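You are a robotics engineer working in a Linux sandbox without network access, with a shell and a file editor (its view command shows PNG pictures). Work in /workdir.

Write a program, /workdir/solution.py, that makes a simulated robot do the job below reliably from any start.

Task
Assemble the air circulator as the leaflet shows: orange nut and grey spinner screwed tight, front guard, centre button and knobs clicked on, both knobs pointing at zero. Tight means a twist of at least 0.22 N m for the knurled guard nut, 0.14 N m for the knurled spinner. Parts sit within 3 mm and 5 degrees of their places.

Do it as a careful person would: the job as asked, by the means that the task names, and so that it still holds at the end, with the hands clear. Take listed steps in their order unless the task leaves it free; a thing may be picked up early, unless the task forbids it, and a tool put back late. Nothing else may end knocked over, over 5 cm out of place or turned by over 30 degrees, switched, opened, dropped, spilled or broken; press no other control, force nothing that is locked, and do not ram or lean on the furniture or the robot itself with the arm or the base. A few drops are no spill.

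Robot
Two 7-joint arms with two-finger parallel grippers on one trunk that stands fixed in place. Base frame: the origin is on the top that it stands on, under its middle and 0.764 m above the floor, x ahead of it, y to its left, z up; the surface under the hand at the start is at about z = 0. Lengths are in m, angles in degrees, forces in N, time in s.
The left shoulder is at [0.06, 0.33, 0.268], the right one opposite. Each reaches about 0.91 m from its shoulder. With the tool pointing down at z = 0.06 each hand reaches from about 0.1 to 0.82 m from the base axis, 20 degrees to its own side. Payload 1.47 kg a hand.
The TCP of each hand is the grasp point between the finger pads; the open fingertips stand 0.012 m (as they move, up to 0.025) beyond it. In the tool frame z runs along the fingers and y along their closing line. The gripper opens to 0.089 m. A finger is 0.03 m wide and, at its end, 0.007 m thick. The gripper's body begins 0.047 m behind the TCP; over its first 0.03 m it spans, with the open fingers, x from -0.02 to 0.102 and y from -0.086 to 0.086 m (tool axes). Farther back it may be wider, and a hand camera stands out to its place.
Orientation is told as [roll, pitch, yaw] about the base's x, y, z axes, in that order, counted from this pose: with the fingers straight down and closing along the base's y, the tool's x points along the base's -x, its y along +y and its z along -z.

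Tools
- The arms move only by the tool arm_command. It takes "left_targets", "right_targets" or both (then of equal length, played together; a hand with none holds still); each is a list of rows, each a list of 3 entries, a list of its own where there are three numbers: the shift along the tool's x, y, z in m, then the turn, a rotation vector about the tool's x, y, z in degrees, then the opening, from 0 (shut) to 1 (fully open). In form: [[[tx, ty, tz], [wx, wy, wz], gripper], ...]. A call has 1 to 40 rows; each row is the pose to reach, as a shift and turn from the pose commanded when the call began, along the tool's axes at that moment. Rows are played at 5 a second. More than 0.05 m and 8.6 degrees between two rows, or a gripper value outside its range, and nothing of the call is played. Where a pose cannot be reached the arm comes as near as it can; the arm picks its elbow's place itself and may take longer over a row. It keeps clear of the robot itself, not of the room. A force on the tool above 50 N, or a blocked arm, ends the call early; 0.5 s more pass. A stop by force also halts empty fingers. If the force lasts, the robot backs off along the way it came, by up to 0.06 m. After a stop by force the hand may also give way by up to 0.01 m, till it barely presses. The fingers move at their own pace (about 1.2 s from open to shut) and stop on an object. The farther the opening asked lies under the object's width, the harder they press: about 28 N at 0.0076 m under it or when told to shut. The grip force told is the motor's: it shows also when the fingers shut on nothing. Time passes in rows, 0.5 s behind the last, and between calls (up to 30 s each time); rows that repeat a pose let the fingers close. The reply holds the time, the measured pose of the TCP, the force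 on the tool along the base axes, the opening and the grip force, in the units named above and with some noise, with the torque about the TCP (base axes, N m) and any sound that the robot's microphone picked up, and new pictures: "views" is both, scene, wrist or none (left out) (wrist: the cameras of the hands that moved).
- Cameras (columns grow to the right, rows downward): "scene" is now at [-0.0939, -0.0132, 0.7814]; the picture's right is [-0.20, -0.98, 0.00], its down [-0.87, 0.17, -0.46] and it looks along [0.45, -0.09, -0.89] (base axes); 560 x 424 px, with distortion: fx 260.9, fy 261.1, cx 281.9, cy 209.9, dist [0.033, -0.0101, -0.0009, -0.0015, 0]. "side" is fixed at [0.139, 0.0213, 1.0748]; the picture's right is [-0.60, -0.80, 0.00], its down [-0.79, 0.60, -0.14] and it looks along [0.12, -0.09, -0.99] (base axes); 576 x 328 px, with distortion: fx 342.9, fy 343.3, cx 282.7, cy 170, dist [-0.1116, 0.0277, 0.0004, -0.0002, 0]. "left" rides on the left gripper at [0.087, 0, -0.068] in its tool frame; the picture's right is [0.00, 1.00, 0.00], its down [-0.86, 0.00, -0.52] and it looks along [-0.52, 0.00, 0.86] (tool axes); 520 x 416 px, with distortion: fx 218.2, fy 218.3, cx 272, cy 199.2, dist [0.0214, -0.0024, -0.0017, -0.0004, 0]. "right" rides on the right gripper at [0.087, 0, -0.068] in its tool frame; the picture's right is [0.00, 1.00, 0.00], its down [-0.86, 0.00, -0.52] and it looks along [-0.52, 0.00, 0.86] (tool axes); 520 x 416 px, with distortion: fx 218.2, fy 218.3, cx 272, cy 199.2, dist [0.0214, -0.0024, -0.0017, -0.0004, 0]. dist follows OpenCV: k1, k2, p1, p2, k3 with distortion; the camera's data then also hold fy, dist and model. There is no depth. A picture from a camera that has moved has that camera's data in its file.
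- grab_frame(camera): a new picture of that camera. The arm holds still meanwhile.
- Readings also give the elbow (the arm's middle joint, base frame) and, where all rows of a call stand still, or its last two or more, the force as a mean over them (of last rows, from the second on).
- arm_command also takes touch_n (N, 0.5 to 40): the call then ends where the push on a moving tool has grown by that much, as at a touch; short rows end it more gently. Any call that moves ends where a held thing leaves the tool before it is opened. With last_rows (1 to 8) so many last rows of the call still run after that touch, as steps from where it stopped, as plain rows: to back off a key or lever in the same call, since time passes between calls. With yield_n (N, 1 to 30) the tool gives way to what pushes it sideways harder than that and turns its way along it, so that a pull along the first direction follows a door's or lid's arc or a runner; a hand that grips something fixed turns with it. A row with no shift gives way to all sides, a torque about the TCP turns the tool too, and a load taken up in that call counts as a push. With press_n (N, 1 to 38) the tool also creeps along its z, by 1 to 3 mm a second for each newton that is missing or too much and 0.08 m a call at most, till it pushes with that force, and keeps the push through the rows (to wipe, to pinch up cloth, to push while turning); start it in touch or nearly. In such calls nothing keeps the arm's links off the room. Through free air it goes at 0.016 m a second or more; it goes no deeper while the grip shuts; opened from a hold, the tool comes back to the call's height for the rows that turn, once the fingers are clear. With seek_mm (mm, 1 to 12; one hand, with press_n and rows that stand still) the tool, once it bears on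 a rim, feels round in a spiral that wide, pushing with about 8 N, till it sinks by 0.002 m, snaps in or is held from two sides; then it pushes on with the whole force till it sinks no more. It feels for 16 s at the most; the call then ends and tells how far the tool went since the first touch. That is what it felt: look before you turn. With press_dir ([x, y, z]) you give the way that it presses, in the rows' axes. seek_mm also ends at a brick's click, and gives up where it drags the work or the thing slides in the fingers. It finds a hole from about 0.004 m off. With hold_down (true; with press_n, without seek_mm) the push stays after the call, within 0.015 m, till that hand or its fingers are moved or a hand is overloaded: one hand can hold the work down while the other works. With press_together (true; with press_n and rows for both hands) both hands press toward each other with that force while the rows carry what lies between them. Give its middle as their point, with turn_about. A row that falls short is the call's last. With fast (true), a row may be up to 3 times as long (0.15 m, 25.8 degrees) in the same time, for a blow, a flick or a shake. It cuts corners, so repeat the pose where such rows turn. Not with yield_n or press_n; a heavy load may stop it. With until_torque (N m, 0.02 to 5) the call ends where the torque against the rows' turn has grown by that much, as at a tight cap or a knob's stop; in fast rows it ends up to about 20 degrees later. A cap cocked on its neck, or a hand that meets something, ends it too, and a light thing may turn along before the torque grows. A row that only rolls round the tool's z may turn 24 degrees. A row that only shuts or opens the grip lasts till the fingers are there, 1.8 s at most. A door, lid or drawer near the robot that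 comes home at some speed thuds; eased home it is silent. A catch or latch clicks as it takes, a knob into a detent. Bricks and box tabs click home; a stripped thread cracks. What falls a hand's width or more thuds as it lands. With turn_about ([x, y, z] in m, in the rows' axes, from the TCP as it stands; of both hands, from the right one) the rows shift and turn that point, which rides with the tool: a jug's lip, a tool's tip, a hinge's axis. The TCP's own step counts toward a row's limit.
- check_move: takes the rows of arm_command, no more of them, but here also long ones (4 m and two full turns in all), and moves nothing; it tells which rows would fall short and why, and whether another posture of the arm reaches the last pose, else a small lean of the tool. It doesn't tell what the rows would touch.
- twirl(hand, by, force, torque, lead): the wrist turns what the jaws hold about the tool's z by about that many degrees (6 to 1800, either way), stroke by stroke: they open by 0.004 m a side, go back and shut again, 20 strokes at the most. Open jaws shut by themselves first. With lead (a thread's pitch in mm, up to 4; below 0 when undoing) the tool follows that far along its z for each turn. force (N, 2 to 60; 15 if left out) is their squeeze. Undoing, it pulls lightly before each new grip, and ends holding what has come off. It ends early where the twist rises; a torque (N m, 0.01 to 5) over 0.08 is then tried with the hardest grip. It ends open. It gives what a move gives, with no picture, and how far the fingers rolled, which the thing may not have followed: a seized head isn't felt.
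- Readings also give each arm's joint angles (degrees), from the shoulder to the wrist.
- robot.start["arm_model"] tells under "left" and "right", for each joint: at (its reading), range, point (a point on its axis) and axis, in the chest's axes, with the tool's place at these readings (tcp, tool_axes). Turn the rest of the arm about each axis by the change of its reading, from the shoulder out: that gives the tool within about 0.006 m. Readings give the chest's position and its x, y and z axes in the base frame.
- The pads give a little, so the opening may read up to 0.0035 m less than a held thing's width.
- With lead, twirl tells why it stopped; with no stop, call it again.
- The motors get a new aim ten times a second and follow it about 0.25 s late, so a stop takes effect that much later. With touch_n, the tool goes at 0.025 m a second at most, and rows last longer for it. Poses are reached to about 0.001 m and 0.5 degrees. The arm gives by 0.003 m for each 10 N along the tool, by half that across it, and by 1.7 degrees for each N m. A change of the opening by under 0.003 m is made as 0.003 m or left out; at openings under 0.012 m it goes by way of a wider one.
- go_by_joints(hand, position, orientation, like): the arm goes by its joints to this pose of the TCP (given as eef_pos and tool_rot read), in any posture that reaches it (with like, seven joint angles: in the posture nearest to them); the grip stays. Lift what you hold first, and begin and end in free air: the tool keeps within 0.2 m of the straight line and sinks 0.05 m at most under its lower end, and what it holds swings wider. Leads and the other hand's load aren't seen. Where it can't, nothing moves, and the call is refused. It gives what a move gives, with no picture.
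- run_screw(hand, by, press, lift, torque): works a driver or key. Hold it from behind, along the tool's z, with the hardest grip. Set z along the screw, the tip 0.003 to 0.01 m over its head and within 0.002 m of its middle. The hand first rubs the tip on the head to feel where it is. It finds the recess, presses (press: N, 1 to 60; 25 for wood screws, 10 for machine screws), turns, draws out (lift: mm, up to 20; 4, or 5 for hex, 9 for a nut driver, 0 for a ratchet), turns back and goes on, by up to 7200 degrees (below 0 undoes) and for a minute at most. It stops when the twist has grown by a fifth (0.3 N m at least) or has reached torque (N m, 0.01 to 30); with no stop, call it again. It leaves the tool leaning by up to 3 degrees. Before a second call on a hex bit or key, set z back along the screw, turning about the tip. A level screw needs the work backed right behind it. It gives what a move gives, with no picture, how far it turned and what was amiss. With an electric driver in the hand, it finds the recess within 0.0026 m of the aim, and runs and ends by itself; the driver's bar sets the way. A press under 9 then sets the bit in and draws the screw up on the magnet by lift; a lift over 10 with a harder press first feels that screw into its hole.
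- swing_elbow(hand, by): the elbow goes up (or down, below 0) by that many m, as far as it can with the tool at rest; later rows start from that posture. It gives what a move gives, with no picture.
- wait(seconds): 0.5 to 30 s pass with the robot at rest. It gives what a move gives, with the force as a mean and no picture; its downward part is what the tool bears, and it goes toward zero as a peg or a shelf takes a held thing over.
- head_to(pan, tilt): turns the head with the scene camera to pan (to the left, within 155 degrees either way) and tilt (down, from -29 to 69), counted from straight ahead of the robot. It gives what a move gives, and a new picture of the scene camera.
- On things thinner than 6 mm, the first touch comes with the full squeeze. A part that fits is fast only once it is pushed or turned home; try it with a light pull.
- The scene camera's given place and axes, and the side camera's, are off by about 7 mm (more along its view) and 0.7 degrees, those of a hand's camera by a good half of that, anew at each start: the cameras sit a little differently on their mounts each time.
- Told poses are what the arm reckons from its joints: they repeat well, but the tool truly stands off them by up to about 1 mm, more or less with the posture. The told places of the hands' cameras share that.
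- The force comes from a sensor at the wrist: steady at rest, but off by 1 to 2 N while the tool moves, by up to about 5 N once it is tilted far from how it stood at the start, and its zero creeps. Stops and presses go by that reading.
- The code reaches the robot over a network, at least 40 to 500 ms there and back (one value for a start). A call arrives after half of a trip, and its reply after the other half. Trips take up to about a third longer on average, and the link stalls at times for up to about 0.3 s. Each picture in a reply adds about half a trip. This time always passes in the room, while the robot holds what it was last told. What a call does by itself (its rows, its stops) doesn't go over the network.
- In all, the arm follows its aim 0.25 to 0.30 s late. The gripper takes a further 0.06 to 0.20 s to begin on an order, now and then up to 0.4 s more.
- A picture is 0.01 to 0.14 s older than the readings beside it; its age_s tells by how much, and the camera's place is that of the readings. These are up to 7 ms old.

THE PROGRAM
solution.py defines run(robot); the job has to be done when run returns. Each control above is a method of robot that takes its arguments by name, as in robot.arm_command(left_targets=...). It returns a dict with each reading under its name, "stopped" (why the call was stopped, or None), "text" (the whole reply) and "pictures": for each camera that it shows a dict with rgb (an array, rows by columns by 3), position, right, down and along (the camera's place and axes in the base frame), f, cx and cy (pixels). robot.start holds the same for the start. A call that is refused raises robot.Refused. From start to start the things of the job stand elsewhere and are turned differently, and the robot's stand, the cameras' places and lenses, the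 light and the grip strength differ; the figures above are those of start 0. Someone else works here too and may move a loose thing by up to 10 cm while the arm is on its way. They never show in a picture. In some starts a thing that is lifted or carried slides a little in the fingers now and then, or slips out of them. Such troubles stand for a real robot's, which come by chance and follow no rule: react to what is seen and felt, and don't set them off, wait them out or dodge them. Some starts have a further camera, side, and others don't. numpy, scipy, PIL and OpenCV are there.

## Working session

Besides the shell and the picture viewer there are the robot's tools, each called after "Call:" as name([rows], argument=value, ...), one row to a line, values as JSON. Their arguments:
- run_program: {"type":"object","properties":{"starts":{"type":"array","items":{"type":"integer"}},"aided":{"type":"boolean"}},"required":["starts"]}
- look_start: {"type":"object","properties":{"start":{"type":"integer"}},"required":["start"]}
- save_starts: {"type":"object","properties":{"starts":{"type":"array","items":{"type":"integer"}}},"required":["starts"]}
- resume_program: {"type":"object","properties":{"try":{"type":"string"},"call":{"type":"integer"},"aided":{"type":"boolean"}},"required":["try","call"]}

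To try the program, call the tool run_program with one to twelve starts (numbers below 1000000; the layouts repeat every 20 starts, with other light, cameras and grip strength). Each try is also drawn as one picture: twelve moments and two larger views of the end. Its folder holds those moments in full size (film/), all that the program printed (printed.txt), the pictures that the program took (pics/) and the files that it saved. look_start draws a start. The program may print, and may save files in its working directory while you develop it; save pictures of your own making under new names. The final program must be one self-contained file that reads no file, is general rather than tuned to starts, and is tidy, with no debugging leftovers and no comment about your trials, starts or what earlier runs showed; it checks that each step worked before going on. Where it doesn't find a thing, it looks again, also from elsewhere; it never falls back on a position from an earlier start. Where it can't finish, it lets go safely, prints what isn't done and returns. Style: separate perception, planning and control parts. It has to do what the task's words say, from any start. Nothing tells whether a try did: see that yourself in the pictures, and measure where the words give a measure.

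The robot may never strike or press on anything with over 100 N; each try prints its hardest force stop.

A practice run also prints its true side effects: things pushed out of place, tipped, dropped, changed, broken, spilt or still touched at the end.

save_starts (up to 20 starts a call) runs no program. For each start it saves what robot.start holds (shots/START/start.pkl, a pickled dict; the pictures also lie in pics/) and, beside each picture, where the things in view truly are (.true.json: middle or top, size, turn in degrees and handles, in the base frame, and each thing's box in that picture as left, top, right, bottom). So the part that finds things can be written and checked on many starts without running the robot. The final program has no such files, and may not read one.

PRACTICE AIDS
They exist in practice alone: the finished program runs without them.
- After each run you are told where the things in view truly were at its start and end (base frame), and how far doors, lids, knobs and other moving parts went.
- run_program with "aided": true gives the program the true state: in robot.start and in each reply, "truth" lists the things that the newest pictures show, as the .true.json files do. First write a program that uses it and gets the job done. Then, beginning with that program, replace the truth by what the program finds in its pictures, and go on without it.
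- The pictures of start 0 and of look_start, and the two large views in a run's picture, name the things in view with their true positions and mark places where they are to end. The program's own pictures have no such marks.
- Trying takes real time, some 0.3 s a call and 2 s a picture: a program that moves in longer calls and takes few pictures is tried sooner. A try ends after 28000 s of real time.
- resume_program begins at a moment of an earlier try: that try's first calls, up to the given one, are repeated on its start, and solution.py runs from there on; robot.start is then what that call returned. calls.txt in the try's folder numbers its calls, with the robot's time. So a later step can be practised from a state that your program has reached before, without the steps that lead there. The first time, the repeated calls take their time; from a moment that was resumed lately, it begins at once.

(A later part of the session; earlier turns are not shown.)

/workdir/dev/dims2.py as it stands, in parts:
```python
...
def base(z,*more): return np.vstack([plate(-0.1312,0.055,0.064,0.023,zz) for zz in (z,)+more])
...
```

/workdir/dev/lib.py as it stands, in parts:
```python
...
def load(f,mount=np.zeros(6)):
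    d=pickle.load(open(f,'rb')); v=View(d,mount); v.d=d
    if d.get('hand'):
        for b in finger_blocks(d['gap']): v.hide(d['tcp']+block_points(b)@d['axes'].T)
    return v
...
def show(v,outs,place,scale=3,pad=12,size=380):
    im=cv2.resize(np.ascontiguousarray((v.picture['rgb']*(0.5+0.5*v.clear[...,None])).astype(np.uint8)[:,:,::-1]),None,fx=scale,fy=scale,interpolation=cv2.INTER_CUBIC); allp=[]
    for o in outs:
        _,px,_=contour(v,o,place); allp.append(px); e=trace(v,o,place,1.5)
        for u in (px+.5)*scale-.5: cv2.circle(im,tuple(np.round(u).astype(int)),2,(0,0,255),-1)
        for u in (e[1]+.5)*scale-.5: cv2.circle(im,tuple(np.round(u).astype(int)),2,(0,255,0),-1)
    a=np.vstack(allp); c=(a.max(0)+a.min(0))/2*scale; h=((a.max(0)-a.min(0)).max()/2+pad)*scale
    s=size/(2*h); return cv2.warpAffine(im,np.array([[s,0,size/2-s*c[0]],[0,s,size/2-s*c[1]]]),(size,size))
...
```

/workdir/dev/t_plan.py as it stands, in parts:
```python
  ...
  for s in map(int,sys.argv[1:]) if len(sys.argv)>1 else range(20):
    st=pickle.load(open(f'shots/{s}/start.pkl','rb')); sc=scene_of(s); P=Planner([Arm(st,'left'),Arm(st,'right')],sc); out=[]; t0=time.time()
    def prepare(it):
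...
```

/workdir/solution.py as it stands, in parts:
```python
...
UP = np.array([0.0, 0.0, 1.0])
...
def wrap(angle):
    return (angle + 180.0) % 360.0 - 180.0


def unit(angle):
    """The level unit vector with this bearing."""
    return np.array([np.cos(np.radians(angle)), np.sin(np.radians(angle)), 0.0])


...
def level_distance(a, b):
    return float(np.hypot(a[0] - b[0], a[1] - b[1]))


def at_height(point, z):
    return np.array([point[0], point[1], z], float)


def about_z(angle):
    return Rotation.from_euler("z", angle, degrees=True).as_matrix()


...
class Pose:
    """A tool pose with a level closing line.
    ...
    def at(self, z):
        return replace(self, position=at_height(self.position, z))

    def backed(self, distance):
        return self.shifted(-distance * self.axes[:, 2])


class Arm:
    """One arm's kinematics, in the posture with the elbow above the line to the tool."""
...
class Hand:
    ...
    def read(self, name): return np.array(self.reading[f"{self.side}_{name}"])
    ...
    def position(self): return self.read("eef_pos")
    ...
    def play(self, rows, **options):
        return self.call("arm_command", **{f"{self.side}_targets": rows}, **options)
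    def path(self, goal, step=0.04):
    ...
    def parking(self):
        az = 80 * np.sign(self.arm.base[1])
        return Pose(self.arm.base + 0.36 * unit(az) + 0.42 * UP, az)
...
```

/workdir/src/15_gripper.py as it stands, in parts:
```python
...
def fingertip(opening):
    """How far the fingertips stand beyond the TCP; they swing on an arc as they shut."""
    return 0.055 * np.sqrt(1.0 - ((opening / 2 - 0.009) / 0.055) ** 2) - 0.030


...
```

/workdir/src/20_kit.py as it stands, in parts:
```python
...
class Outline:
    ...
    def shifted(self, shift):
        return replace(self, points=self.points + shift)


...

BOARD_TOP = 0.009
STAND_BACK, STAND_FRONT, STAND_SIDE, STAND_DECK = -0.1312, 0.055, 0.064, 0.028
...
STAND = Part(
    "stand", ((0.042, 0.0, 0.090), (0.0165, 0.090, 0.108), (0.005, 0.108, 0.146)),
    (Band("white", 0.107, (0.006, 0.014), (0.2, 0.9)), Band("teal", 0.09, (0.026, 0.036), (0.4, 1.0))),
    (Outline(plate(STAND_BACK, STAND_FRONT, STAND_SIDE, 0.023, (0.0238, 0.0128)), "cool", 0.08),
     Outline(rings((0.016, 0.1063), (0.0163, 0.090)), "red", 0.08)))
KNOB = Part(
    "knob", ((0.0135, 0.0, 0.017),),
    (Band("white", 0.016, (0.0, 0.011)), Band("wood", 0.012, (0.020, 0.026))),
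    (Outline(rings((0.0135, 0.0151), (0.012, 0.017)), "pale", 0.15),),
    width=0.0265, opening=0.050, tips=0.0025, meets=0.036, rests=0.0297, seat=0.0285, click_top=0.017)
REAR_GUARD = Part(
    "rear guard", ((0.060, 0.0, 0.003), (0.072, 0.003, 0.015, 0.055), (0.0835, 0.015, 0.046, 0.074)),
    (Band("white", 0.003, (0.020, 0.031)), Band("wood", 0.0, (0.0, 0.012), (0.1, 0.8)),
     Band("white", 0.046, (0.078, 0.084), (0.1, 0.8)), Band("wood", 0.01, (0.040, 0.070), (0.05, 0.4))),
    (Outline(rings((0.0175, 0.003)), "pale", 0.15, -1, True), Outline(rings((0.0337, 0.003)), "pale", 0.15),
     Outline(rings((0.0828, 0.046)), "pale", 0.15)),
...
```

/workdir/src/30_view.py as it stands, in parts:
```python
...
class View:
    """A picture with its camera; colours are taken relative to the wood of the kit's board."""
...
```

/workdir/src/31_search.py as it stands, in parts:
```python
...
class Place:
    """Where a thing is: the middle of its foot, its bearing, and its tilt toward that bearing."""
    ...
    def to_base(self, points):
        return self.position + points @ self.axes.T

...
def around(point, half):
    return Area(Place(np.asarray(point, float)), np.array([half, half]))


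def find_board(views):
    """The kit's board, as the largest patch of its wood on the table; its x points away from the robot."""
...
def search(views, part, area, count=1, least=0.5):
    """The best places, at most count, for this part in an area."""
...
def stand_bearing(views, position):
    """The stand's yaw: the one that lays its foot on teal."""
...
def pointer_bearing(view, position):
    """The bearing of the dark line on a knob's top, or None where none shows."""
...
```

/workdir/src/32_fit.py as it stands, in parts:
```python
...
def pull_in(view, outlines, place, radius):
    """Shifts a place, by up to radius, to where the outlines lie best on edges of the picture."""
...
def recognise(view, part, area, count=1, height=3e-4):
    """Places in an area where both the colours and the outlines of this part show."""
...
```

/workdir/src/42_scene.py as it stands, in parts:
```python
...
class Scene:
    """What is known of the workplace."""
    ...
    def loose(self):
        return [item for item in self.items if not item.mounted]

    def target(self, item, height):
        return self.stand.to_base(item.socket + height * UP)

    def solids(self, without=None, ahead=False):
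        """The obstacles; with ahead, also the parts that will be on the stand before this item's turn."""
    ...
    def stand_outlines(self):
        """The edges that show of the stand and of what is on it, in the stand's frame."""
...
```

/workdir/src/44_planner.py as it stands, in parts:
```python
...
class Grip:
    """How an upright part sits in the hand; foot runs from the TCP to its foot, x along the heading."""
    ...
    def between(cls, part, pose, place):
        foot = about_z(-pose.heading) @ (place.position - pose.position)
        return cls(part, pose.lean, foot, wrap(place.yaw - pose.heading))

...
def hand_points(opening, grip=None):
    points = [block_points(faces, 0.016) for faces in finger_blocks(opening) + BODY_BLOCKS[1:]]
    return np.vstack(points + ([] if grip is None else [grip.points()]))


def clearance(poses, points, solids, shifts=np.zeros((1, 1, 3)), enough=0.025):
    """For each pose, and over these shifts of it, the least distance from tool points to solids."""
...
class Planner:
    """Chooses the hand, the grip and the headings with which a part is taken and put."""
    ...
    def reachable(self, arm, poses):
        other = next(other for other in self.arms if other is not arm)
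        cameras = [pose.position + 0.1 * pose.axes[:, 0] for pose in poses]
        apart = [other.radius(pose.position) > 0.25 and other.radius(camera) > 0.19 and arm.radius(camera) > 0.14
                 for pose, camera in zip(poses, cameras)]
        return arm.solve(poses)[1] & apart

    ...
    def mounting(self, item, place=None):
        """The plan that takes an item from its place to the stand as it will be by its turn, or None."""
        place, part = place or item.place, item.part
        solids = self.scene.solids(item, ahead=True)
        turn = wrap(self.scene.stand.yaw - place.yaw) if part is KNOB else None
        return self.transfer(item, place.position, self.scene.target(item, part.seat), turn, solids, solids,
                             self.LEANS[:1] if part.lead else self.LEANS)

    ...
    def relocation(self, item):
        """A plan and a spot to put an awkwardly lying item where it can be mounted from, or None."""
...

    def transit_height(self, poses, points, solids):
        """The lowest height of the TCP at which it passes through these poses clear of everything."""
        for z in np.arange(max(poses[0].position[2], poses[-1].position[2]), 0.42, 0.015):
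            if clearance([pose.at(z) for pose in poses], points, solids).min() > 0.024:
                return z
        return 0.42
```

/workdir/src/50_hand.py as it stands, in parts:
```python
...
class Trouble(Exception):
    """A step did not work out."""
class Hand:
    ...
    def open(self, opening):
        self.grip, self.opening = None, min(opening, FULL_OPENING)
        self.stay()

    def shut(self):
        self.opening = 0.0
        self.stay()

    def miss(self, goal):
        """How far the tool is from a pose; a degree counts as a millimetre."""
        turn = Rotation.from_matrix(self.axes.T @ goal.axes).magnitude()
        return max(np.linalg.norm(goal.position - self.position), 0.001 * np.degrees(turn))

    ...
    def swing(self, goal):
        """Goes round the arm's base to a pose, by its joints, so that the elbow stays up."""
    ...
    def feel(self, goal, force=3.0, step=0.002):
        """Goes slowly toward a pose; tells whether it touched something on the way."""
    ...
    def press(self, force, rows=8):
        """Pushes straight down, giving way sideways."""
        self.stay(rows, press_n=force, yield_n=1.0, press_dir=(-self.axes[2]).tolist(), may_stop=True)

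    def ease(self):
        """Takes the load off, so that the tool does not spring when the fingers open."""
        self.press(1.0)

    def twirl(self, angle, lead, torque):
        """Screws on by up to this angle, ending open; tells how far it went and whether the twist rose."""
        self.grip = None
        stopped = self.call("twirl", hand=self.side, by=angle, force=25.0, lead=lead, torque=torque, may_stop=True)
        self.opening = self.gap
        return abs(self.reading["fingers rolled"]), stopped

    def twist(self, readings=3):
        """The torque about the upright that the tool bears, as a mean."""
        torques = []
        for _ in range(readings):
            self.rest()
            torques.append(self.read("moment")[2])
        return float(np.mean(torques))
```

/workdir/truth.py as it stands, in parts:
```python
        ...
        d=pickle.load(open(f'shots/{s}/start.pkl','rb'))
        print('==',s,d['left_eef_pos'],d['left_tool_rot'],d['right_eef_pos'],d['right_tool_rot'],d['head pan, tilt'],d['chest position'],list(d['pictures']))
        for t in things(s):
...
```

```bash
cd /workdir && python - <<'EOF'
import pickle
print([(pickle.load(open(f'shots/{s}/start.pkl','rb'))['left_eef_pos'],pickle.load(open(f'shots/{s}/start.pkl','rb'))['right_eef_pos']) for s in range(20)])
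p='/workdir/src/44_planner.py'; s=open(p).read()
a=s.index('    def transit_height')
s=s[:a]+'''    def transit_height(self, poses, points, solids):
        """The lowest height of the TCP at which it passes through these poses clear of everything."""
        for z in np.arange(min(poses[0].position[2], poses[-1].position[2]), 0.42, 0.015):
            if clearance([pose.at(z) for pose in poses], points, solids).min() > 0.024:
                return z
        return 0.42

    def viewpoint(self, arm, point, roll):
        """A pose over this point, or as near to it as the arm gets upright."""
        azimuth = arm.azimuth(point)
        shifts = sorted(np.arange(-0.3, 0.31, 0.02), key=abs)
        poses = [Pose(point + shift * unit(azimuth), azimuth + roll) for shift in shifts]
        fine = self.reachable(arm, poses) & [0.22 < arm.radius(pose.position) < 0.58 for pose in poses]
        return poses[fine.argmax()]
'''
open(p,'w').write(s)
EOF
cat > src/52_workplace.py <<'EOF'


class Workplace:
    """Moves the hands clear of things, and keeps the scene up to date by looking."""

    def __init__(self, robot):
        self.robot = robot
        self.hands = [Hand(robot, Arm(robot.start, side)) for side in ("left", "right")]
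        self.scene = Scene()
        self.planner = Planner([hand.arm for hand in self.hands], self.scene)

    def travel(self, hand, goal, carried=None):
        """Goes up, across and down to a pose."""
        height = 0.32
        if self.scene.stand is not None:
            height = self.planner.transit_height([hand.pose] + hand.arm.path(hand.pose, goal),
                                                 hand_points(hand.opening, hand.grip), self.scene.solids(carried))
        hand.move(hand.pose.at(max(height, hand.position[2])), within=0.005, step=0.04)
        hand.swing(goal.at(max(height, goal.position[2])))
        hand.move(goal)

    def park(self, hand):
        if hand.miss(hand.arm.parking()) > 0.02:
            self.travel(hand, hand.arm.parking())

    def use(self, arm):
        """The hand of this arm, with the other one out of its way."""
        chosen, other = self.hands if self.hands[0].arm is arm else self.hands[::-1]
        self.park(other)
        return chosen

    def look_from(self, hand, point, roll):
        self.use(hand.arm)
        self.travel(hand, self.planner.viewpoint(hand.arm, point, roll))
        return hand.look()

    def overview(self):
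        """Finds the board and the stand roughly, with the head."""
        for hand in self.hands:
            self.park(hand)
        for pan, tilt in ((0.0, 62.0), (-25.0, 58.0), (25.0, 58.0), (0.0, 48.0)):
            view = View(self.robot.head_to(pan=pan, tilt=tilt)["pictures"]["scene"])
            board = find_board([view])
            found = search([view], STAND, board, least=0.3) if board else []
            if found:
                self.scene.board = replace(board, half=np.maximum(board.half, BOARD_HALF))
                self.scene.stand = replace(found[0], yaw=stand_bearing([view], found[0].position))
                return
        raise Trouble("the motor stand is nowhere to be seen")

    def calibrate(self, hand):
        """Finds how the hand's camera sits, from views of the stand from all sides."""
        views = []
        for roll, aside, z in ((-80, 0.08, 0.27), (-130, 0.0, 0.2), (-40, 0.0, 0.2),
                               (40, 0.0, 0.2), (130, 0.0, 0.2), (80, -0.08, 0.27)):
            middle = self.scene.stand.to_base(np.array([-0.03, 0.0, z]))
            views.append(self.look_from(hand, middle + aside * unit(hand.arm.azimuth(middle) + 90.0), roll))
            if len(views) == 1:
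                for found in recognise(views[0], STAND, around(self.scene.stand.position, 0.12), height=0.004):
                    self.scene.stand = replace(found, position=at_height(found.position, BOARD_TOP))
        stand = fit(views, STAND.outlines, self.scene.stand, yaw=3.0, mount=hand.mount)
        if stand.quality < 0.55:
            hand.mount[:] = 0.0
            return False
        self.scene.stand = stand
        return True

    def board_view(self, hand, ahead, aside, roll):
        point = self.scene.board.place.to_base(np.array([ahead, aside * np.sign(hand.arm.base[1]), 0.32]))
        return self.look_from(hand, point, wrap(self.scene.board.place.yaw + roll - hand.arm.azimuth(point)))

    def prepare(self):
        """Gets to know the cameras and the place of everything."""
        self.overview()
        views = []
        for hand in self.hands:
            if not any(self.calibrate(hand) for _ in range(3)):
                raise Trouble("the motor stand does not show clearly")
            views.append(self.board_view(hand, 0.05, 0.19, 0.0))
        board = find_board(views)
        if board is not None and np.allclose(board.half, BOARD_HALF, atol=0.03):
            self.scene.board = board
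        self.identify(views)
        self.survey()

    def identify(self, views):
        """Gives the loose items whose places are not known those that show in these views."""
        for item in self.scene.loose():
            if item.place is None:
                taken = [other.place.position for other in self.scene.loose()
                         if other.part is item.part and other.place is not None]
                found = [place for view in views for place in recognise(view, item.part, self.scene.board, 2)
                         if all(level_distance(place.position, other) > item.part.radius for other in taken)]
                item.place = max(found, key=lambda place: place.quality, default=None)
                if item.place is not None:
                    item.place = replace(item.place, yaw=self.scene.board.place.yaw)

    def survey(self):
        """Looks from more and more sides till every loose item is found."""
        for spot in ((0.05, 0.19, 0.0), (0.0, 0.27, 60.0), (0.0, 0.10, -60.0), (-0.04, 0.25, -70.0), (0.08, 0.08, 50.0)):
            for hand in sorted(self.hands, key=lambda hand: hand.miss(hand.arm.parking()), reverse=True):
                if any(item.place is None for item in self.scene.loose()):
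                    self.identify([self.board_view(hand, *spot)])

    def locate(self, hand, item):
        """Measures where a loose item is, from where the hand stands; None where it does not show."""
        view, part = hand.look(), item.part
        place = fit([view], part.outlines, pull_in(view, part.outlines, item.place, 0.006))
        if place.quality < 0.6:
            area = around(item.place.position, 0.13)
            place = min(recognise(view, part, area, 2), default=None,
                        key=lambda place: level_distance(place.position, item.place.position))
        if place is None:
            return None
        yaw = pointer_bearing(view, place.position) if part is KNOB else None
        return Place(at_height(place.position, item.place.position[2]), item.place.yaw if yaw is None else yaw,
                     quality=place.quality)

    def inspect_stand(self, hand):
        """Measures where the stand is, as this hand sees it from where it is; returns the view."""
        view, outlines = hand.look(), self.scene.stand_outlines()
        for radius in (0.004, 0.02, 0.11):
            stand = fit([view], outlines, pull_in(view, outlines, self.scene.stand, radius), yaw=3.0)
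            if stand.quality > 0.45:
                self.scene.stand = replace(stand, position=at_height(stand.position, BOARD_TOP), tilt=0.0)
                return view
        raise Trouble("the motor stand does not show where it was")
EOF
cat > src/60_job.py <<'EOF'


# ---------------------------------------------------------------------------------------------
# The job
# ---------------------------------------------------------------------------------------------

class Moved(Exception):
    """A thing is not where the plan had it."""


class Assembly:
    """Takes the parts from the board and fastens them on the stand, in the leaflet's order."""

    def __init__(self, robot):
        self.place = Workplace(robot)
        self.scene, self.planner = self.place.scene, self.place.planner

    def run(self):
        self.place.prepare()
        for index, item in enumerate(self.scene.items):
            if item.part is REAR_GUARD:
                for later in self.scene.items[index + 1:]:
                    self.persist(self.make_handy, later)
            self.persist(self.mount, item)

    def persist(self, step, item):
        """Does a step, and starts it afresh after a mishap."""
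        for _ in range(8):
            if item.place is None:
                self.place.survey()
            if item.place is None:
                raise Trouble(f"the {item.part.name} is nowhere to be seen")
            try:
                return step(item)
            except Moved:
                print(f"The {item.part.name} has moved; planning again.")
            except Trouble as trouble:
                print(f"Trying again: {trouble}.")
                self.recover(item)
        raise Trouble(f"the {item.part.name} could not be mounted")

    def recover(self, item):
        raise Trouble("no recovery")

    def make_handy(self, item):
        """Moves an item that lies awkwardly to a better spot; returns the plan to mount it."""
        for _ in range(3):
            plan = self.planner.mounting(item)
            if plan is not None and plan.cost < 2.5:
                break
            option = self.planner.relocation(item)
            if option is None or plan is not None and option[0] > plan.cost - 0.7:
                break
            _, move, spot = option
            self.put_down(self.take(item, move), item, spot, move.put_heading)
        return plan

    def take(self, item, plan):
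        """Picks an item up; returns the hand that holds it."""
        hand, part, planned = self.place.use(plan.arm), item.part, item.place
        hand.open(part.opening)
        self.place.travel(hand, plan.grip.pose(planned.position, plan.pick_heading).backed(0.10))
        for _ in range(6):
            before, item.place = item.place, self.place.locate(hand, item)
            if (item.place is None or level_distance(item.place.position, planned.position) > 0.008
                    or abs(wrap(item.place.yaw - planned.yaw)) > 12.0):
                raise Moved
            pose = plan.grip.pose(item.place.position, plan.pick_heading)
            if hand.miss(pose.backed(0.035)) < 0.0015:
                break
            hand.move(pose.backed(0.035), within=0.0005)
        if hand.feel(pose, step=0.004) and hand.miss(pose) > 0.002:
            raise Trouble(f"the fingers came down on something at the {part.name}")
        hand.shut()
        if abs(hand.gap - part.width) > 0.003:
            raise Trouble(f"the fingers did not close on the {part.name}")
        item.place = self.place.locate(hand, item) or item.place
        hand.grip = Grip.between(part, hand.pose, item.place)
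        hand.move(hand.pose.shifted(0.012 * UP))
        hand.move(hand.pose.backed(0.05))
        hand.look()
        return hand

    def let_go(self, hand, part):
        hand.open(part.width + 0.016)
        hand.move(hand.pose.shifted(0.04 * UP), step=0.015)

    def put_down(self, hand, item, spot, heading):
        pose = hand.grip.pose(spot, heading)
        self.place.travel(hand, pose.shifted(0.015 * UP), item)
        hand.feel(pose.shifted(-0.003 * UP))
        item.place = replace(hand.grip.place(hand.pose), position=at_height(hand.grip.place(hand.pose).position, BOARD_TOP))
        self.let_go(hand, item.part)

    def mount(self, item):
        part, plan = item.part, self.make_handy(item)
        if plan is None:
            raise Trouble(f"no hand can bring the {part.name} to the stand")
        hand = self.place.use(plan.arm)
        self.place.travel(hand, plan.grip.pose(self.scene.target(item, max(part.meets + 0.04, 0.16)), plan.put_heading))
        self.place.inspect_stand(hand)
        self.take(item, plan)
        heading = self.scene.stand.yaw - hand.grip.turn if part is KNOB else plan.put_heading
        self.place.travel(hand, hand.grip.pose(self.scene.target(item, part.meets + 0.012), heading), item)
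        hand.look()
        self.put_on(hand, item, heading)
        if part.lead:
            self.screw(hand, item)
        elif part.click_top:
            self.click(hand, item)
        else:
            hand.ease()
            self.let_go(hand, part)
        item.mounted = True
        hand.move(hand.pose.at(max(hand.position[2], 0.2)))
        self.place.inspect_stand(hand)

    def put_on(self, hand, item, heading):
        """Lowers the held part till it rests on its place, feeling round for the way in."""
        part, grip = item.part, hand.grip

        def height():
            return grip.place(hand.pose).position[2] - self.scene.stand.position[2]

        offsets = [np.zeros(3)] + [radius * unit(angle) for radius in (0.0015, 0.003) for angle in range(0, 360, 60)]
        for offset in offsets:
            goal = grip.pose(self.scene.target(item, part.rests - 0.002) + offset, heading)
            hand.move(goal.shifted((height() - part.rests + 0.004) * UP), within=0.0003)
            hand.feel(goal)
            for _ in range(4):
                before = height()
                if before < part.rests + 0.0025 and not part.lead:
                    return
                hand.press(3.0 if part.rim_grip else 7.0)
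                if height() < part.rests + 0.0025:
                    return
                if before - height() < 0.0005:
                    break
            hand.ease()
            hand.move(hand.pose.shifted(0.003 * UP), within=0.001)
        raise Trouble(f"the {part.name} does not go onto its place")

    def click(self, hand, item):
        """Pushes a part home: first in the grip, then from above with the shut fingers."""
        part = item.part
        hand.sounds = ""
        hand.press(12.0)
        hand.ease()
        top = hand.grip.place(hand.pose).position + part.click_top * UP
        pose = hand.pose
        self.let_go(hand, part)
        if "snap" in hand.sounds:
            return
        hand.shut()
        push = replace(pose, position=top).backed(fingertip(0.0))
        hand.move(push.shifted(0.008 * UP), within=0.0005)
        hand.feel(push.shifted(-0.005 * UP))
        for force in (18.0, 25.0, 32.0, 38.0):
            hand.press(force)
            if "snap" in hand.sounds:
                break
        hand.ease()
        hand.move(hand.pose.shifted(0.03 * UP))
        if "snap" not in hand.sounds:
            raise Trouble(f"the {part.name} did not click")

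    def screw(self, hand, item):
        """Runs a nut down its thread, then tightens it by feel."""
        part, foot, turns = item.part, hand.grip.foot, 0.0
        hand.ease()
        axis = hand.position
        needed = 1000.0 * (part.rests - part.seat) / part.lead
        for _ in range(int(needed) + 5):
            rolled, tight = hand.twirl(360.0, part.lead, 0.07)
            turns += rolled / 360.0
            depth = max(part.rests - 0.001 * part.lead * turns, part.seat + 0.001)
            hand.move(Pose(at_height(axis, self.scene.stand.position[2] + depth - foot[2]), hand.pose.heading),
                      within=0.0005)
            if tight:
                break
        if not tight or turns < needed - 2.5:
            raise Trouble(f"the {part.name} does not run down its thread")
        hand.move(Pose(hand.position, hand.arm.azimuth(hand.position) + 30.0))
        zero = hand.twist()
        hand.shut()
        hand.press(6.0)
        for _ in range(40):
            hand.play([(np.zeros(3), np.array([0.0, 0.0, 2.5]))] * 2)
            if hand.twist() - zero > part.twist:
                break
        else:
            raise Trouble(f"the {part.name} does not get tight")
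        hand.ease()
        self.let_go(hand, part)


def run(robot):
    assembly = Assembly(robot)
    try:
        assembly.run()
    except Trouble as trouble:
        print(f"Stopped: {trouble}.")
    for hand in assembly.place.hands:
        assembly.place.park(hand)
EOF
sed -i 's/^BOARD_TOP = 0.009/BOARD_TOP, BOARD_HALF = 0.009, np.array([0.17, 0.38])/' src/20_kit.py
cat > dev/hooks.py <<'EOF'


# ---- development hooks ----
import pickle, sys, time, traceback
np.set_printoptions(precision=4, suppress=True, linewidth=220)
_LOG = open('log.txt', 'w'); _N = [0, 0]; _CUR = {}
def log(*a): print(*a, file=_LOG, flush=True)
_print = print
def print(*a, **k):
    _print(*a, **k)
    if 'file' not in k: log('>>>', *a)
def _where():
    f = sys._getframe(2); names = []
    while f:
        n = f.f_code.co_name
        if n in ('take', 'put_down', 'put_on', 'click', 'screw', 'mount', 'calibrate', 'inspect_stand', 'locate', 'board_view', 'park', 'travel', 'let_go', 'recover', 'feel', 'press', 'ease', 'held_change', 'check', 'shift_stand', 'tighten', 'push_home', 'verify'): names.append(n)
        if 'item' in f.f_locals and hasattr(f.f_locals['item'], 'part') and 'item' not in _CUR: _CUR['item'] = f.f_locals['item']
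        f = f.f_back
    it = _CUR.pop('item', None)
    return (it.part.name.split()[0] if it else '-'), '.'.join(names[::-1][-3:])
_call = Hand.call
def call(self, tool, may_stop=False, **kw):
    w = _where(); _N[0] += 1
    try: return _call(self, tool, may_stop, **kw)
    except self.robot.Refused as e:
        log('   REFUSED', tool, e); raise
    finally:
        r = self.reading; rows = kw.get(self.side + '_targets')
        extra = [l[:110] for l in r['text'].split('\n') if not l.startswith(('clock', 'left_', 'right_', 'chest', 'head pan', 'left joints', 'right joints', 'taken', 'truth', 'stops so far'))]
        p = self.pose
        log(f"{r['clock']:6.1f} {self.side[0]} {w[0]}:{w[1]} {tool[:6]}{len(rows) if rows else ''}", kw.get('press_n', ''), p.position, f"h{p.heading:.1f} l{p.lean:.1f} F{self.read('contact_force').round(1)} Mz{self.read('moment')[2]} g{self.gap} q3 {self.read('joint angles')[2]:.0f}", *extra)
Hand.call = call
class _Spy:
    def __init__(s, robot): s.r = robot; s.last = None
    def __getattr__(s, k): return getattr(s.r, k)
    def grab_frame(s, **kw): s.last = s.r.grab_frame(**kw); return s.last
_look = Hand.look
def look(self):
    v = _look(self); w = _where(); _N[1] += 1
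    d = dict(v.picture); d.update(hand=self.side, tcp=self.position, axes=self.axes, gap=self.gap, truth=self.robot.last.get('truth'), mount=self.mount.copy(),
                                  grip=None if self.grip is None else (self.grip.part.name, self.grip.lean, self.grip.foot, self.grip.turn), wood=v.wood)
    sc = _JOB[0].scene
    d['scene'] = dict(stand=(sc.stand.position, sc.stand.yaw), items=[(i.part.name, None if i.place is None else (i.place.position, i.place.yaw), i.mounted) for i in sc.items])
    name = f'{_N[1]:03d}_{w[0]}_{w[1].split(".")[-1]}.pkl'; pickle.dump(d, open(name, 'wb')); v.truth = d['truth']; _CUR['view'] = v
    t = ''
    if self.grip is not None and d['truth']:
        T = _truth(v, self.grip.part, self.grip.place(self.pose).position)
        if T: t = f'held est-true {(self.grip.place(self.pose).position - T.position) * 1e3} tilt {T.tilt} yaw {wrap(self.grip.place(self.pose).yaw - T.yaw):.1f}'
    log('       look', name, t); return v
Hand.look = look
_KEY = {'stand': 'motor', 'knob': 'knob', 'rear guard': 'rear fan', 'guard nut': 'nut', 'rotor': 'rotor', 'spinner': 'spinner', 'front guard': 'front fan', 'centre button': 'button'}
def _truth(v, part, near):
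    out = []
    for t in v.truth or []:
        if _KEY[part.name] in t['name']:
            y = t['yaw'] + 90; c = np.array(t['centre'])
            if part.name == 'stand': c = c + 0.038 * unit(y)
            if part.name == 'rotor': c = c + about_z(y) @ [0.0031, 0.0037, 0]
            out.append(Place(at_height(c, t['foot_top_z'][0]), y, t['tilt']))
    return min(out, key=lambda p: level_distance(p.position, near), default=None)
def _report(tag, part, p):
    if p is None: return log('       ', tag, 'NONE')
    T = _truth(_CUR['view'], part, p.position)
    log('       ', tag, p.position, f'yaw {p.yaw:.1f} q{p.quality:.2f}', f'err {((p.position - T.position) * 1e3).round(1)} {wrap(p.yaw - T.yaw):.1f} tilt {T.tilt}' if T else '')
def _wrap(cls, name, after):
    f = getattr(cls, name)
    def g(self, *a, **k):
        r = f(self, *a, **k); after(self, r, *a); return r
    g.__name__ = name; setattr(cls, name, g)
_wrap(Workplace, 'locate', lambda s, r, hand, item, *a: _report('locate', item.part, r))
_wrap(Workplace, 'inspect_stand', lambda s, r, *a: _report('stand', STAND, s.scene.stand))
_wrap(Workplace, 'calibrate', lambda s, r, hand: (_report('calibrated', STAND, s.scene.stand), log('        mount', hand.mount, r)))
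_wrap(Workplace, 'identify', lambda s, r, *a: log('        items', [(i.part.name[:5], None if i.place is None else (i.place.position[:2].round(3).tolist(), round(i.place.quality, 2))) for i in s.scene.loose()], s.scene.board))
def _plan(p): return None if p is None else f'{p.arm.side} lean {p.grip.lean} pick {p.pick_heading:.0f} put {p.put_heading:.0f} cost {p.cost:.1f}'
_wrap(Assembly, 'make_handy', lambda s, r, item: log('        PLAN', item.part.name, _plan(r)))
_wrap(Planner, 'relocation', lambda s, r, item: log('        RELOC', item.part.name, r and (round(r[0], 1), _plan(r[1]), r[2])))
_JOB = []
_init = Assembly.__init__
def init(self, robot): _JOB.append(self); _init(self, robot)
Assembly.__init__ = init
_run = run
def run(robot):
    t0 = time.process_time(); t1 = time.time()
    try: _run(_Spy(robot))
    except Exception: log(traceback.format_exc()); raise
    finally: _print('cpu %.0f real %.0f calls %d looks %d' % (time.process_time() - t0, time.time() - t1, *_N))
EOF
cat > mk.sh <<'EOF'
cat src/*.py > final.py; if [ "$1" = final ]; then cp final.py solution.py; else cat final.py dev/hooks.py > solution.py; fi; python -m py_compile solution.py && wc -l final.py
EOF
sh mk.sh
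```

```text
[([0.3904, -0.0302, 0.3248], [0.3363, -0.4355, 0.3671]), ([0.3662, 0.1397, 0.3182], [0.4222, -0.1891, 0.2727]), ([0.371, 0.1249, 0.3394], [0.4067, -0.2212, 0.3051]), ([0.358, 0.1575, 0.3413], [0.3587, -0.1559, 0.3182]), ([0.4021, 0.2291, 0.3071], [0.4392, -0.1449, 0.2734]), ([0.3773, 0.1046, 0.2903], [0.3924, -0.2447, 0.2951]), ([0.4623, -0.0188, 0.3563], [0.3743, -0.4709, 0.3396]), ([0.4411, 0.1389, 0.2841], [0.3387, -0.1961, 0.352]), ([0.387, -0.0599, 0.2915], [0.3466, -0.5161, 0.3811]), ([0.422, 0.1908, 0.2716], [0.3428, -0.1891, 0.3382]), ([0.462, -0.0271, 0.3241], [0.3725, -0.5215, 0.3166]), ([0.4615, -0.0339, 0.2501], [0.3505, -0.4241, 0.3414]), ([0.3721, 0.1232, 0.3181], [0.3493, -0.1772, 0.3613]), ([0.3841, -0.0754, 0.3392], [0.3638, -0.4611, 0.3756]), ([0.5121, 0.0261, 0.3462], [0.4183, -0.4482, 0.3442]), ([0.3162, -0.0522, 0.3795], [0.3881, -0.415, 0.3046]), ([0.4626, -0.0122, 0.3129], [0.0683, -0.7307, 0.356]), ([0.3795, 0.0964, 0.3384], [0.3797, -0.2645, 0.3224]), ([0.343, 0.1878, 0.3673], [0.3727, -0.1213, 0.3317]), ([0.3863, 0.0637, 0.3419], [0.3326, -0.2069, 0.3705])]
1340 final.py
```

Call:
run_program(starts=[21], aided=true)

```text
start 21: the program ran to its end; ended at 353 s after 247 calls; force stops 0; side effects: none; picture: runs/029_start21/film.png
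truly, at the start (base frame, m): fan motor stand middle [0.31, 0.05, 0.082], turned -90.0 degrees; rear fan guard middle [0.399, 0.325, 0.032], turned -90.0 degrees; fan rotor middle [0.243, 0.212, 0.022], turned -90.0 degrees; knurled guard nut middle [0.364, -0.081, 0.015], turned 111.0 degrees; knurled spinner middle [0.249, -0.075, 0.019], turned -90.0 degrees; front fan guard middle [0.399, -0.22, 0.038], turned -90.0 degrees; centre button middle [0.244, -0.15, 0.017], turned -90.0 degrees; fan control knob middle [0.244, 0.34, 0.018], turned -90.0 degrees; fan control knob middle [0.244, -0.24, 0.018], turned -90.0 degrees; air circulator kit board middle [0.334, 0.05, 0.005], turned -90.0 degrees; air circulator leaflet middle [0.631, 0.122, 0.133], turned -91.0 degrees; tape measure middle [0.62, -0.175, 0.033], turned -60.0 degrees; rubber mallet middle [0.36, -0.45, 0.029], turned 6.0 degrees; spray bottle trigger middle [0.667, -0.516, 0.225], turned to -0.0 degrees (shut 0.0, open 20.0); sponge middle [0.68, -0.38, 0.016]
truly, at the end (base frame, m): fan motor stand middle [0.31, 0.05, 0.082], turned -90.0 degrees; rear fan guard middle [0.399, 0.325, 0.032], turned -90.0 degrees; fan rotor middle [0.243, 0.212, 0.022], turned -90.0 degrees; knurled guard nut middle [0.364, -0.081, 0.015], turned 111.0 degrees; knurled spinner middle [0.249, -0.075, 0.019], turned -90.0 degrees; front fan guard middle [0.399, -0.22, 0.038], turned -90.0 degrees; centre button middle [0.244, -0.15, 0.017], turned -90.0 degrees; fan control knob middle [0.242, 0.081, 0.046], turned -90.0 degrees; fan control knob middle [0.241, 0.019, 0.047], turned -83.0 degrees; right tool box catch middle [0.338, -0.627, 0.132], turned to 0.0 degrees (shut 0.0, open 100.0); yellow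 t-shirt middle [0.076, -0.627, 0.011], its own corners (two of the hem, then the upper outer ends) [[0.186, -0.6, 0.013], [0.185, -0.675, 0.008], [0.106, -0.694, 0.009], [0.106, -0.564, 0.011]], the middle of its top edge [0.188, -0.623, 0.009], 29% lying open; tool box lid middle [0.45, -0.737, 0.166], turned to -0.0 degrees (shut 0.0, open 105.0)
truly, parts that move: spray bottle trigger turns from 0 (shut) to 20 (open) degrees: -0 at the start, -0 to -0 on the way, -0 at the end; right tool box catch turns from 0 (shut) to 100 (open) degrees: 0 at the start, 0 to 0 on the way, 0 at the end; left tool box catch turns from 0 (shut) to 100 (open) degrees: 0 at the start, 0 to 0 on the way, 0 at the end; tool box lid turns from 0 (shut) to 105 (open) degrees: -0 at the start, -0 to -0 on the way, -0 at the end
Trying again: the knob did not click.
Stopped: no recovery.
cpu 11 real 369 calls 214 looks 32
```

```bash
cd /workdir && cat > lg.sh <<'EOF'
# usage: lg.sh START [pattern] ; latest log of that start
D=$(ls -d runs/*_start$1 | sort | tail -1); echo $D
if [ -n "$2" ]; then grep -nE "$2" $D/log.txt | cut -c1-${3:-200}; else cut -c1-200 $D/log.txt; fi
EOF
sh lg.sh 21 '^ {7}|>>>|REFUSED' 230 | grep -v 'look [0-9]*_-_' | head -70; sh lg.sh 21 | tail -60 | cut -c1-175
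```

```text
runs/029_start21
35:        calibrated [0.3494 0.0503 0.009 ] yaw -0.1 q0.78 err [1.4 0.3 0. ] -0.1 tilt 0
36:        mount [ 0.0048  0.0007  0.0013  0.0078 -0.0084  0.0041] True
68:        calibrated [0.3483 0.0501 0.009 ] yaw 0.1 q0.77 err [0.3 0.1 0. ] 0.1 tilt 0
69:        mount [-0.0036 -0.0013  0.0103  0.0023 -0.0023  0.0015] True
73:        items [('knob', ([0.246, 0.342], 0.8)), ('knob', ([0.245, -0.24], 0.78)), ('rear ', ([0.401, 0.325], 0.97)), ('guard', ([0.365, -0.082], 0.98)), ('rotor', ([0.247, 0.213], 0.8)), ('spinn', ([0.25, -0.076], 1.0)), ('fron
74:        RELOC knob (np.float64(0.7), 'left lean 13.0 pick 0 put 300 cost 2.1', array([0.4115, 0.1875, 0.009 ]))
86:       look 015_knob_locate.pkl 
87:        locate [0.244  0.3399 0.009 ] yaw -1.3 q1.00 err [ 0.  -0.1 -0. ] -1.3 tilt 0
90:       look 016_knob_locate.pkl 
91:        locate [0.2428 0.3395 0.009 ] yaw -1.8 q0.81 err [-1.2 -0.5 -0. ] -1.8 tilt 0
94:       look 017_knob_locate.pkl 
95:        locate NONE
98:       look 018_knob_take.pkl held est-true [-0.491  -0.3664 -0.0151] tilt 0 yaw -1.8
106:        PLAN knob left lean 0.0 pick 310 put 372 cost 0.7
110:       look 019_knob_inspect_stand.pkl 
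111:        stand [0.3484 0.0495 0.009 ] yaw -0.3 q0.79 err [ 0.4 -0.5  0. ] -0.3 tilt 0
116:       look 020_knob_locate.pkl 
117:        locate [0.4132 0.1871 0.009 ] yaw -60.1 q1.00 err [0.2 0.1 0. ] -0.1 tilt 0
119:       look 021_knob_locate.pkl 
120:        locate [0.4127 0.1874 0.009 ] yaw -60.5 q0.77 err [-0.3  0.4  0. ] -0.5 tilt 0
123:       look 022_knob_locate.pkl 
124:        locate NONE
127:       look 023_knob_take.pkl held est-true [ 0.3056 -0.0472 -0.2   ] tilt 0 yaw -0.5
132:       look 024_knob_mount.pkl held est-true [-0.3028  0.1067  0.3   ] tilt 0 yaw -0.3
147:       look 025_knob_inspect_stand.pkl 
148:        stand [0.3485 0.0497 0.009 ] yaw -0.4 q0.83 err [ 0.5 -0.3  0. ] -0.4 tilt 0
149:        PLAN knob right lean 13.0 pick 60 put 60 cost 1.9
165:       look 026_knob_inspect_stand.pkl 
166:        stand [0.3479 0.0493 0.009 ] yaw -0.1 q0.69 err [-0.1 -0.7  0. ] -0.1 tilt 0
171:       look 027_knob_locate.pkl 
172:        locate [ 0.2436 -0.2404  0.009 ] yaw -2.2 q1.00 err [-0.4 -0.4 -0. ] -2.2 tilt 0
177:       look 028_knob_locate.pkl 
178:        locate [ 0.2427 -0.2419  0.009 ] yaw -3.7 q1.00 err [-1.3 -1.9 -0. ] -3.7 tilt 0
183:       look 029_knob_locate.pkl 
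184:        locate [ 0.2427 -0.242   0.009 ] yaw -3.6 q1.00 err [-1.3 -2.  -0. ] -3.6 tilt 0
187:       look 030_knob_locate.pkl 
188:        locate [ 0.2424 -0.2428  0.009 ] yaw -6.6 q0.87 err [-1.6 -2.8 -0. ] -6.6 tilt 0
191:       look 031_knob_take.pkl held est-true [-2.3887 -3.6045  0.2851] tilt 0 yaw -6.6
197:       look 032_knob_mount.pkl held est-true [-1.4155 -2.8942 -0.3149] tilt 0 yaw -7.2
260:>>> Trying again: the knob did not click.
261:>>> Stopped: no recovery.
 264.8 r knob:mount.put_on arm_co1  [0.243  0.0203 0.0802] h66.4 l13.1 F[-0.3  0.  -0.2] Mz0.01 g0.0264 q3 2
 266.5 r knob:mount.put_on.feel arm_co7  [0.2434 0.0208 0.0759] h66.4 l13.5 F[-0.5  0.   0.1] Mz0.03 g0.0264 q3 3 stopped in row 5 (right hand): the force on the tool changed 
 268.9 r knob:mount.put_on.press arm_co8 7.0 [0.2436 0.0212 0.0759] h66.4 l13.2 F[-0.3  0.2  7.5] Mz0.03 g0.0264 q3 3
 271.2 r knob:put_on.ease.press arm_co8 1.0 [0.2433 0.0195 0.0759] h66.4 l13.5 F[-0.5 -0.5  2.6] Mz0.02 g0.0264 q3 3
 272.1 r knob:mount.put_on arm_co1  [0.2431 0.0194 0.0778] h66.4 l13.5 F[-0.1  0.1 -0.4] Mz0.01 g0.0264 q3 3
 273.0 r knob:mount.put_on arm_co1  [0.2431 0.0195 0.0789] h66.4 l13.5 F[ 0.1  0.  -0.4] Mz0.01 g0.0264 q3 3
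 273.9 r knob:mount.put_on arm_co1  [0.242  0.0215 0.081 ] h66.4 l13.1 F[ 0.1 -0.3 -0.6] Mz-0.01 g0.0264 q3 3
 275.8 r knob:mount.put_on.feel arm_co8  [0.242  0.0216 0.0758] h66.4 l13.1 F[ 0.  -0.4  0. ] Mz-0.01 g0.0264 q3 3 stopped in row 6 (right hand): the force on the tool changed
 278.1 r knob:mount.put_on.press arm_co8 7.0 [0.2424 0.0225 0.0759] h66.5 l12.8 F[0.6 0.2 5.2] Mz0.0 g0.0264 q3 3
 280.4 r knob:put_on.ease.press arm_co8 1.0 [0.2417 0.0209 0.076 ] h66.4 l13.1 F[ 0.1 -0.4  0.2] Mz-0.01 g0.0264 q3 3
 281.3 r knob:mount.put_on arm_co1  [0.2416 0.0207 0.0784] h66.4 l13.0 F[-0.2 -0.4 -0.3] Mz0.0 g0.0264 q3 3
 282.2 r knob:mount.put_on arm_co1  [0.2406 0.0218 0.08  ] h66.4 l13.5 F[ 0.  -0.1 -0.5] Mz0.0 g0.0264 q3 3
 283.2 r knob:mount.put_on arm_co1  [0.2406 0.0205 0.0801] h66.4 l13.1 F[-0.2 -0.1 -0.4] Mz0.01 g0.0264 q3 3
 284.1 r knob:mount.put_on arm_co1  [0.2402 0.0218 0.0813] h66.5 l13.1 F[ 0.  -0.1 -0.3] Mz0.0 g0.0264 q3 3
 285.0 r knob:mount.put_on arm_co1  [0.2417 0.0217 0.08  ] h66.4 l13.6 F[ 0.1 -0.1 -0.3] Mz0.0 g0.0264 q3 3
 286.6 r knob:mount.put_on.feel arm_co7  [0.2404 0.0213 0.0757] h66.4 l13.6 F[-0.2 -0.1  0.1] Mz0.01 g0.0264 q3 3 stopped in row 4 (right hand): the force on the tool changed 
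 288.9 r knob:mount.put_on.press arm_co8 7.0 [0.2406 0.0218 0.0758] h66.4 l13.0 F[-0.1 -0.3  7.6] Mz0.01 g0.0264 q3 3
 291.2 r knob:put_on.ease.press arm_co8 1.0 [0.2408 0.0209 0.0758] h66.4 l13.3 F[-0.6 -0.7  2.5] Mz0.02 g0.0264 q3 3
 292.1 r knob:mount.put_on arm_co1  [0.2397 0.0206 0.0782] h66.4 l13.2 F[ 0.2 -0.5  0. ] Mz0.0 g0.0264 q3 3
 293.0 r knob:mount.put_on arm_co1  [0.2414 0.0205 0.0783] h66.5 l13.5 F[-0.2 -0.3 -0.1] Mz0.0 g0.0264 q3 3
 294.0 r knob:mount.put_on arm_co1  [0.24   0.0203 0.0806] h66.4 l13.3 F[-0.3 -0.1 -0.3] Mz0.01 g0.0264 q3 3
 295.0 r knob:mount.put_on arm_co1  [0.2401 0.0202 0.0807] h66.5 l12.8 F[-0.2  0.  -0.3] Mz0.01 g0.0264 q3 3
 296.1 r knob:mount.put_on arm_co1  [0.24   0.0203 0.0801] h66.5 l13.5 F[-0.2  0.1 -0.3] Mz0.02 g0.0264 q3 4
 297.0 r knob:mount.put_on arm_co1  [0.2397 0.0201 0.0801] h66.4 l13.3 F[-0.1  0.   0.1] Mz0.01 g0.0264 q3 4
 298.7 r knob:mount.put_on.feel arm_co7  [0.2395 0.0199 0.0758] h66.4 l13.3 F[-0.2 -0.1  0.5] Mz0.01 g0.0264 q3 4 stopped in row 5 (right hand): the force on the tool changed 
 301.0 r knob:mount.put_on.press arm_co8 7.0 [0.24   0.0209 0.0759] h66.4 l13.0 F[-0.3 -0.5  7.6] Mz0.0 g0.0264 q3 4
 303.3 r knob:put_on.ease.press arm_co8 1.0 [0.2395 0.0191 0.0754] h66.4 l13.3 F[ 0.3 -0.4  2.4] Mz0.01 g0.0264 q3 4
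 304.2 r knob:mount.put_on arm_co1  [0.2395 0.0189 0.0775] h66.5 l12.8 F[-0.2 -0.4  0.1] Mz0.02 g0.0264 q3 4
 305.1 r knob:mount.put_on arm_co1  [0.2405 0.0191 0.0791] h66.5 l13.5 F[-0.2 -0.4 -0.3] Mz0.01 g0.0264 q3 4
 306.1 r knob:mount.put_on arm_co1  [0.2403 0.0192 0.0792] h66.4 l13.3 F[ 0.  -0.3 -0.3] Mz0.01 g0.0264 q3 4
 307.1 r knob:mount.put_on arm_co1  [0.2414 0.0187 0.0804] h66.5 l12.8 F[ 0.1 -0.2 -0.7] Mz0.0 g0.0264 q3 4
 308.1 r knob:mount.put_on arm_co1  [0.2401 0.0188 0.079 ] h66.4 l13.3 F[-0.3 -0.3 -0.2] Mz0.0 g0.0264 q3 4
 309.7 r knob:mount.put_on.feel arm_co7  [0.2407 0.0182 0.0743] h66.5 l13.5 F[-0.2 -0.4  0. ] Mz0.02 g0.0264 q3 4 stopped in row 5 (right hand): the force on the tool changed 
 312.1 r knob:mount.put_on.press arm_co8 7.0 [0.2413 0.0182 0.0685] h66.5 l13.3 F[-0.9 -1.5  7.5] Mz0.02 g0.0264 q3 4
 314.4 r knob:mount.click.press arm_co8 12.0 [0.2412 0.0179 0.0685] h66.6 l13.0 F[-0.1  1.2  9.6] Mz0.01 g0.0264 q3 4
 316.7 r knob:click.ease.press arm_co8 1.0 [0.2411 0.0175 0.0686] h66.5 l13.4 F[0.1 0.8 0.1] Mz0.01 g0.0264 q3 4
 318.0 r knob:mount.click.let_go arm_co1  [0.2411 0.0175 0.0686] h66.5 l13.4 F[ 0.   0.2 -0.5] Mz0.01 g0.0424 q3 4
 319.5 r knob:mount.click.let_go arm_co3  [0.2408 0.0175 0.1085] h66.4 l13.5 F[-0.1  0.2 -0.5] Mz0.01 g0.0424 q3 4
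 321.4 r knob:mount.click arm_co1  [0.2409 0.0175 0.1082] h66.4 l13.6 F[ 0.   0.1 -0.6] Mz0.01 g0.0 q3 4
 322.4 r knob:mount.click arm_co1  [0.2424 0.0207 0.0866] h66.5 l13.4 F[-0.1 -0.2 -0.6] Mz0.01 g0.0 q3 4
 323.5 r knob:mount.click arm_co1  [0.2435 0.0209 0.0877] h66.5 l13.3 F[-0.3  0.  -0.4] Mz0.02 g0.0 q3 4
 324.5 r knob:mount.click arm_co1  [0.2423 0.0218 0.0876] h66.4 l13.1 F[-0.2  0.2 -0.3] Mz0.01 g0.0 q3 4
 325.4 r knob:mount.click arm_co1  [0.2424 0.021  0.0862] h67.0 l13.8 F[-0.3 -0.1 -0.5] Mz0.03 g0.0 q3 4
 326.9 r knob:mount.click.feel arm_co7  [0.2425 0.0212 0.0827] h66.4 l13.7 F[-0.2  0.   0.5] Mz0.02 g0.0 q3 4 stopped in row 4 (right hand): the force on the tool changed by a
 329.2 r knob:mount.click.press arm_co8 18.0 [0.2431 0.0228 0.0813] h66.7 l12.0 F[-1.5 -1.3 18.6] Mz0.04 g0.0 q3 5
 331.5 r knob:mount.click.press arm_co8 25.0 [0.2427 0.022  0.0809] h67.1 l10.4 F[-1.5 -1.3 26.5] Mz0.04 g0.0 q3 5
 333.9 r knob:mount.click.press arm_co8 32.0 [0.242 0.021 0.08 ] h67.5 l8.8 F[-1.7 -1.6 33.1] Mz0.03 g0.0 q3 5
 336.2 r knob:mount.click.press arm_co8 38.0 [0.2416 0.0199 0.0797] h67.5 l7.0 F[-1.2 -3.  39.2] Mz0.0 g0.0 q3 5
 338.5 r knob:click.ease.press arm_co8 1.0 [0.2378 0.0121 0.0817] h67.4 l7.6 F[ 0.1 -0.4  1.2] Mz0.02 g0.0 q3 5
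 339.6 r knob:mount.click arm_co2  [0.2377 0.0117 0.1115] h67.5 l7.5 F[-0.5  0.  -0.3] Mz0.02 g0.0 q3 6
>>> Trying again: the knob did not click.
>>> Stopped: no recovery.
 342.2 r -:park.travel arm_co5  [0.2375 0.0119 0.3057] h67.5 l7.6 F[-0.1  0.1 -0.3] Mz0.01 g0.0 q3 6
 343.4 r -:park.travel go_by_  [ 0.3436 -0.0743  0.3215] h46.3 l6.5 F[-0.2  0.3 -0.1] Mz0.02 g0.0 q3 -3
 345.5 r -:park.travel go_by_  [ 0.4113 -0.1886  0.3377] h25.6 l5.3 F[-0.3  0.3 -0.6] Mz0.02 g0.0 q3 0
 346.8 r -:park.travel go_by_  [ 0.434  -0.3206  0.3545] h4.1 l4.2 F[-0.4  0.2 -0.1] Mz0.02 g0.0 q3 0
 348.1 r -:park.travel go_by_  [ 0.4101 -0.4496  0.3706] h-17.0 l3.3 F[-0.3  0.1 -0.9] Mz0.02 g0.0 q3 0
 349.5 r -:park.travel go_by_  [ 0.3439 -0.5622  0.3871] h-37.8 l2.3 F[ 0.   0.4 -0.1] Mz0.02 g0.0 q3 0
 351.5 r -:park.travel go_by_  [ 0.245  -0.6425  0.404 ] h-59.0 l1.2 F[-0.1  0.4 -0.7] Mz0.01 g0.0 q3 -2
 352.8 r -:park.travel go_by_  [ 0.1224 -0.6837  0.4199] h-80.2 l-0.0 F[ 0.   0.1 -0.4] Mz0.02 g0.0 q3 -2
```

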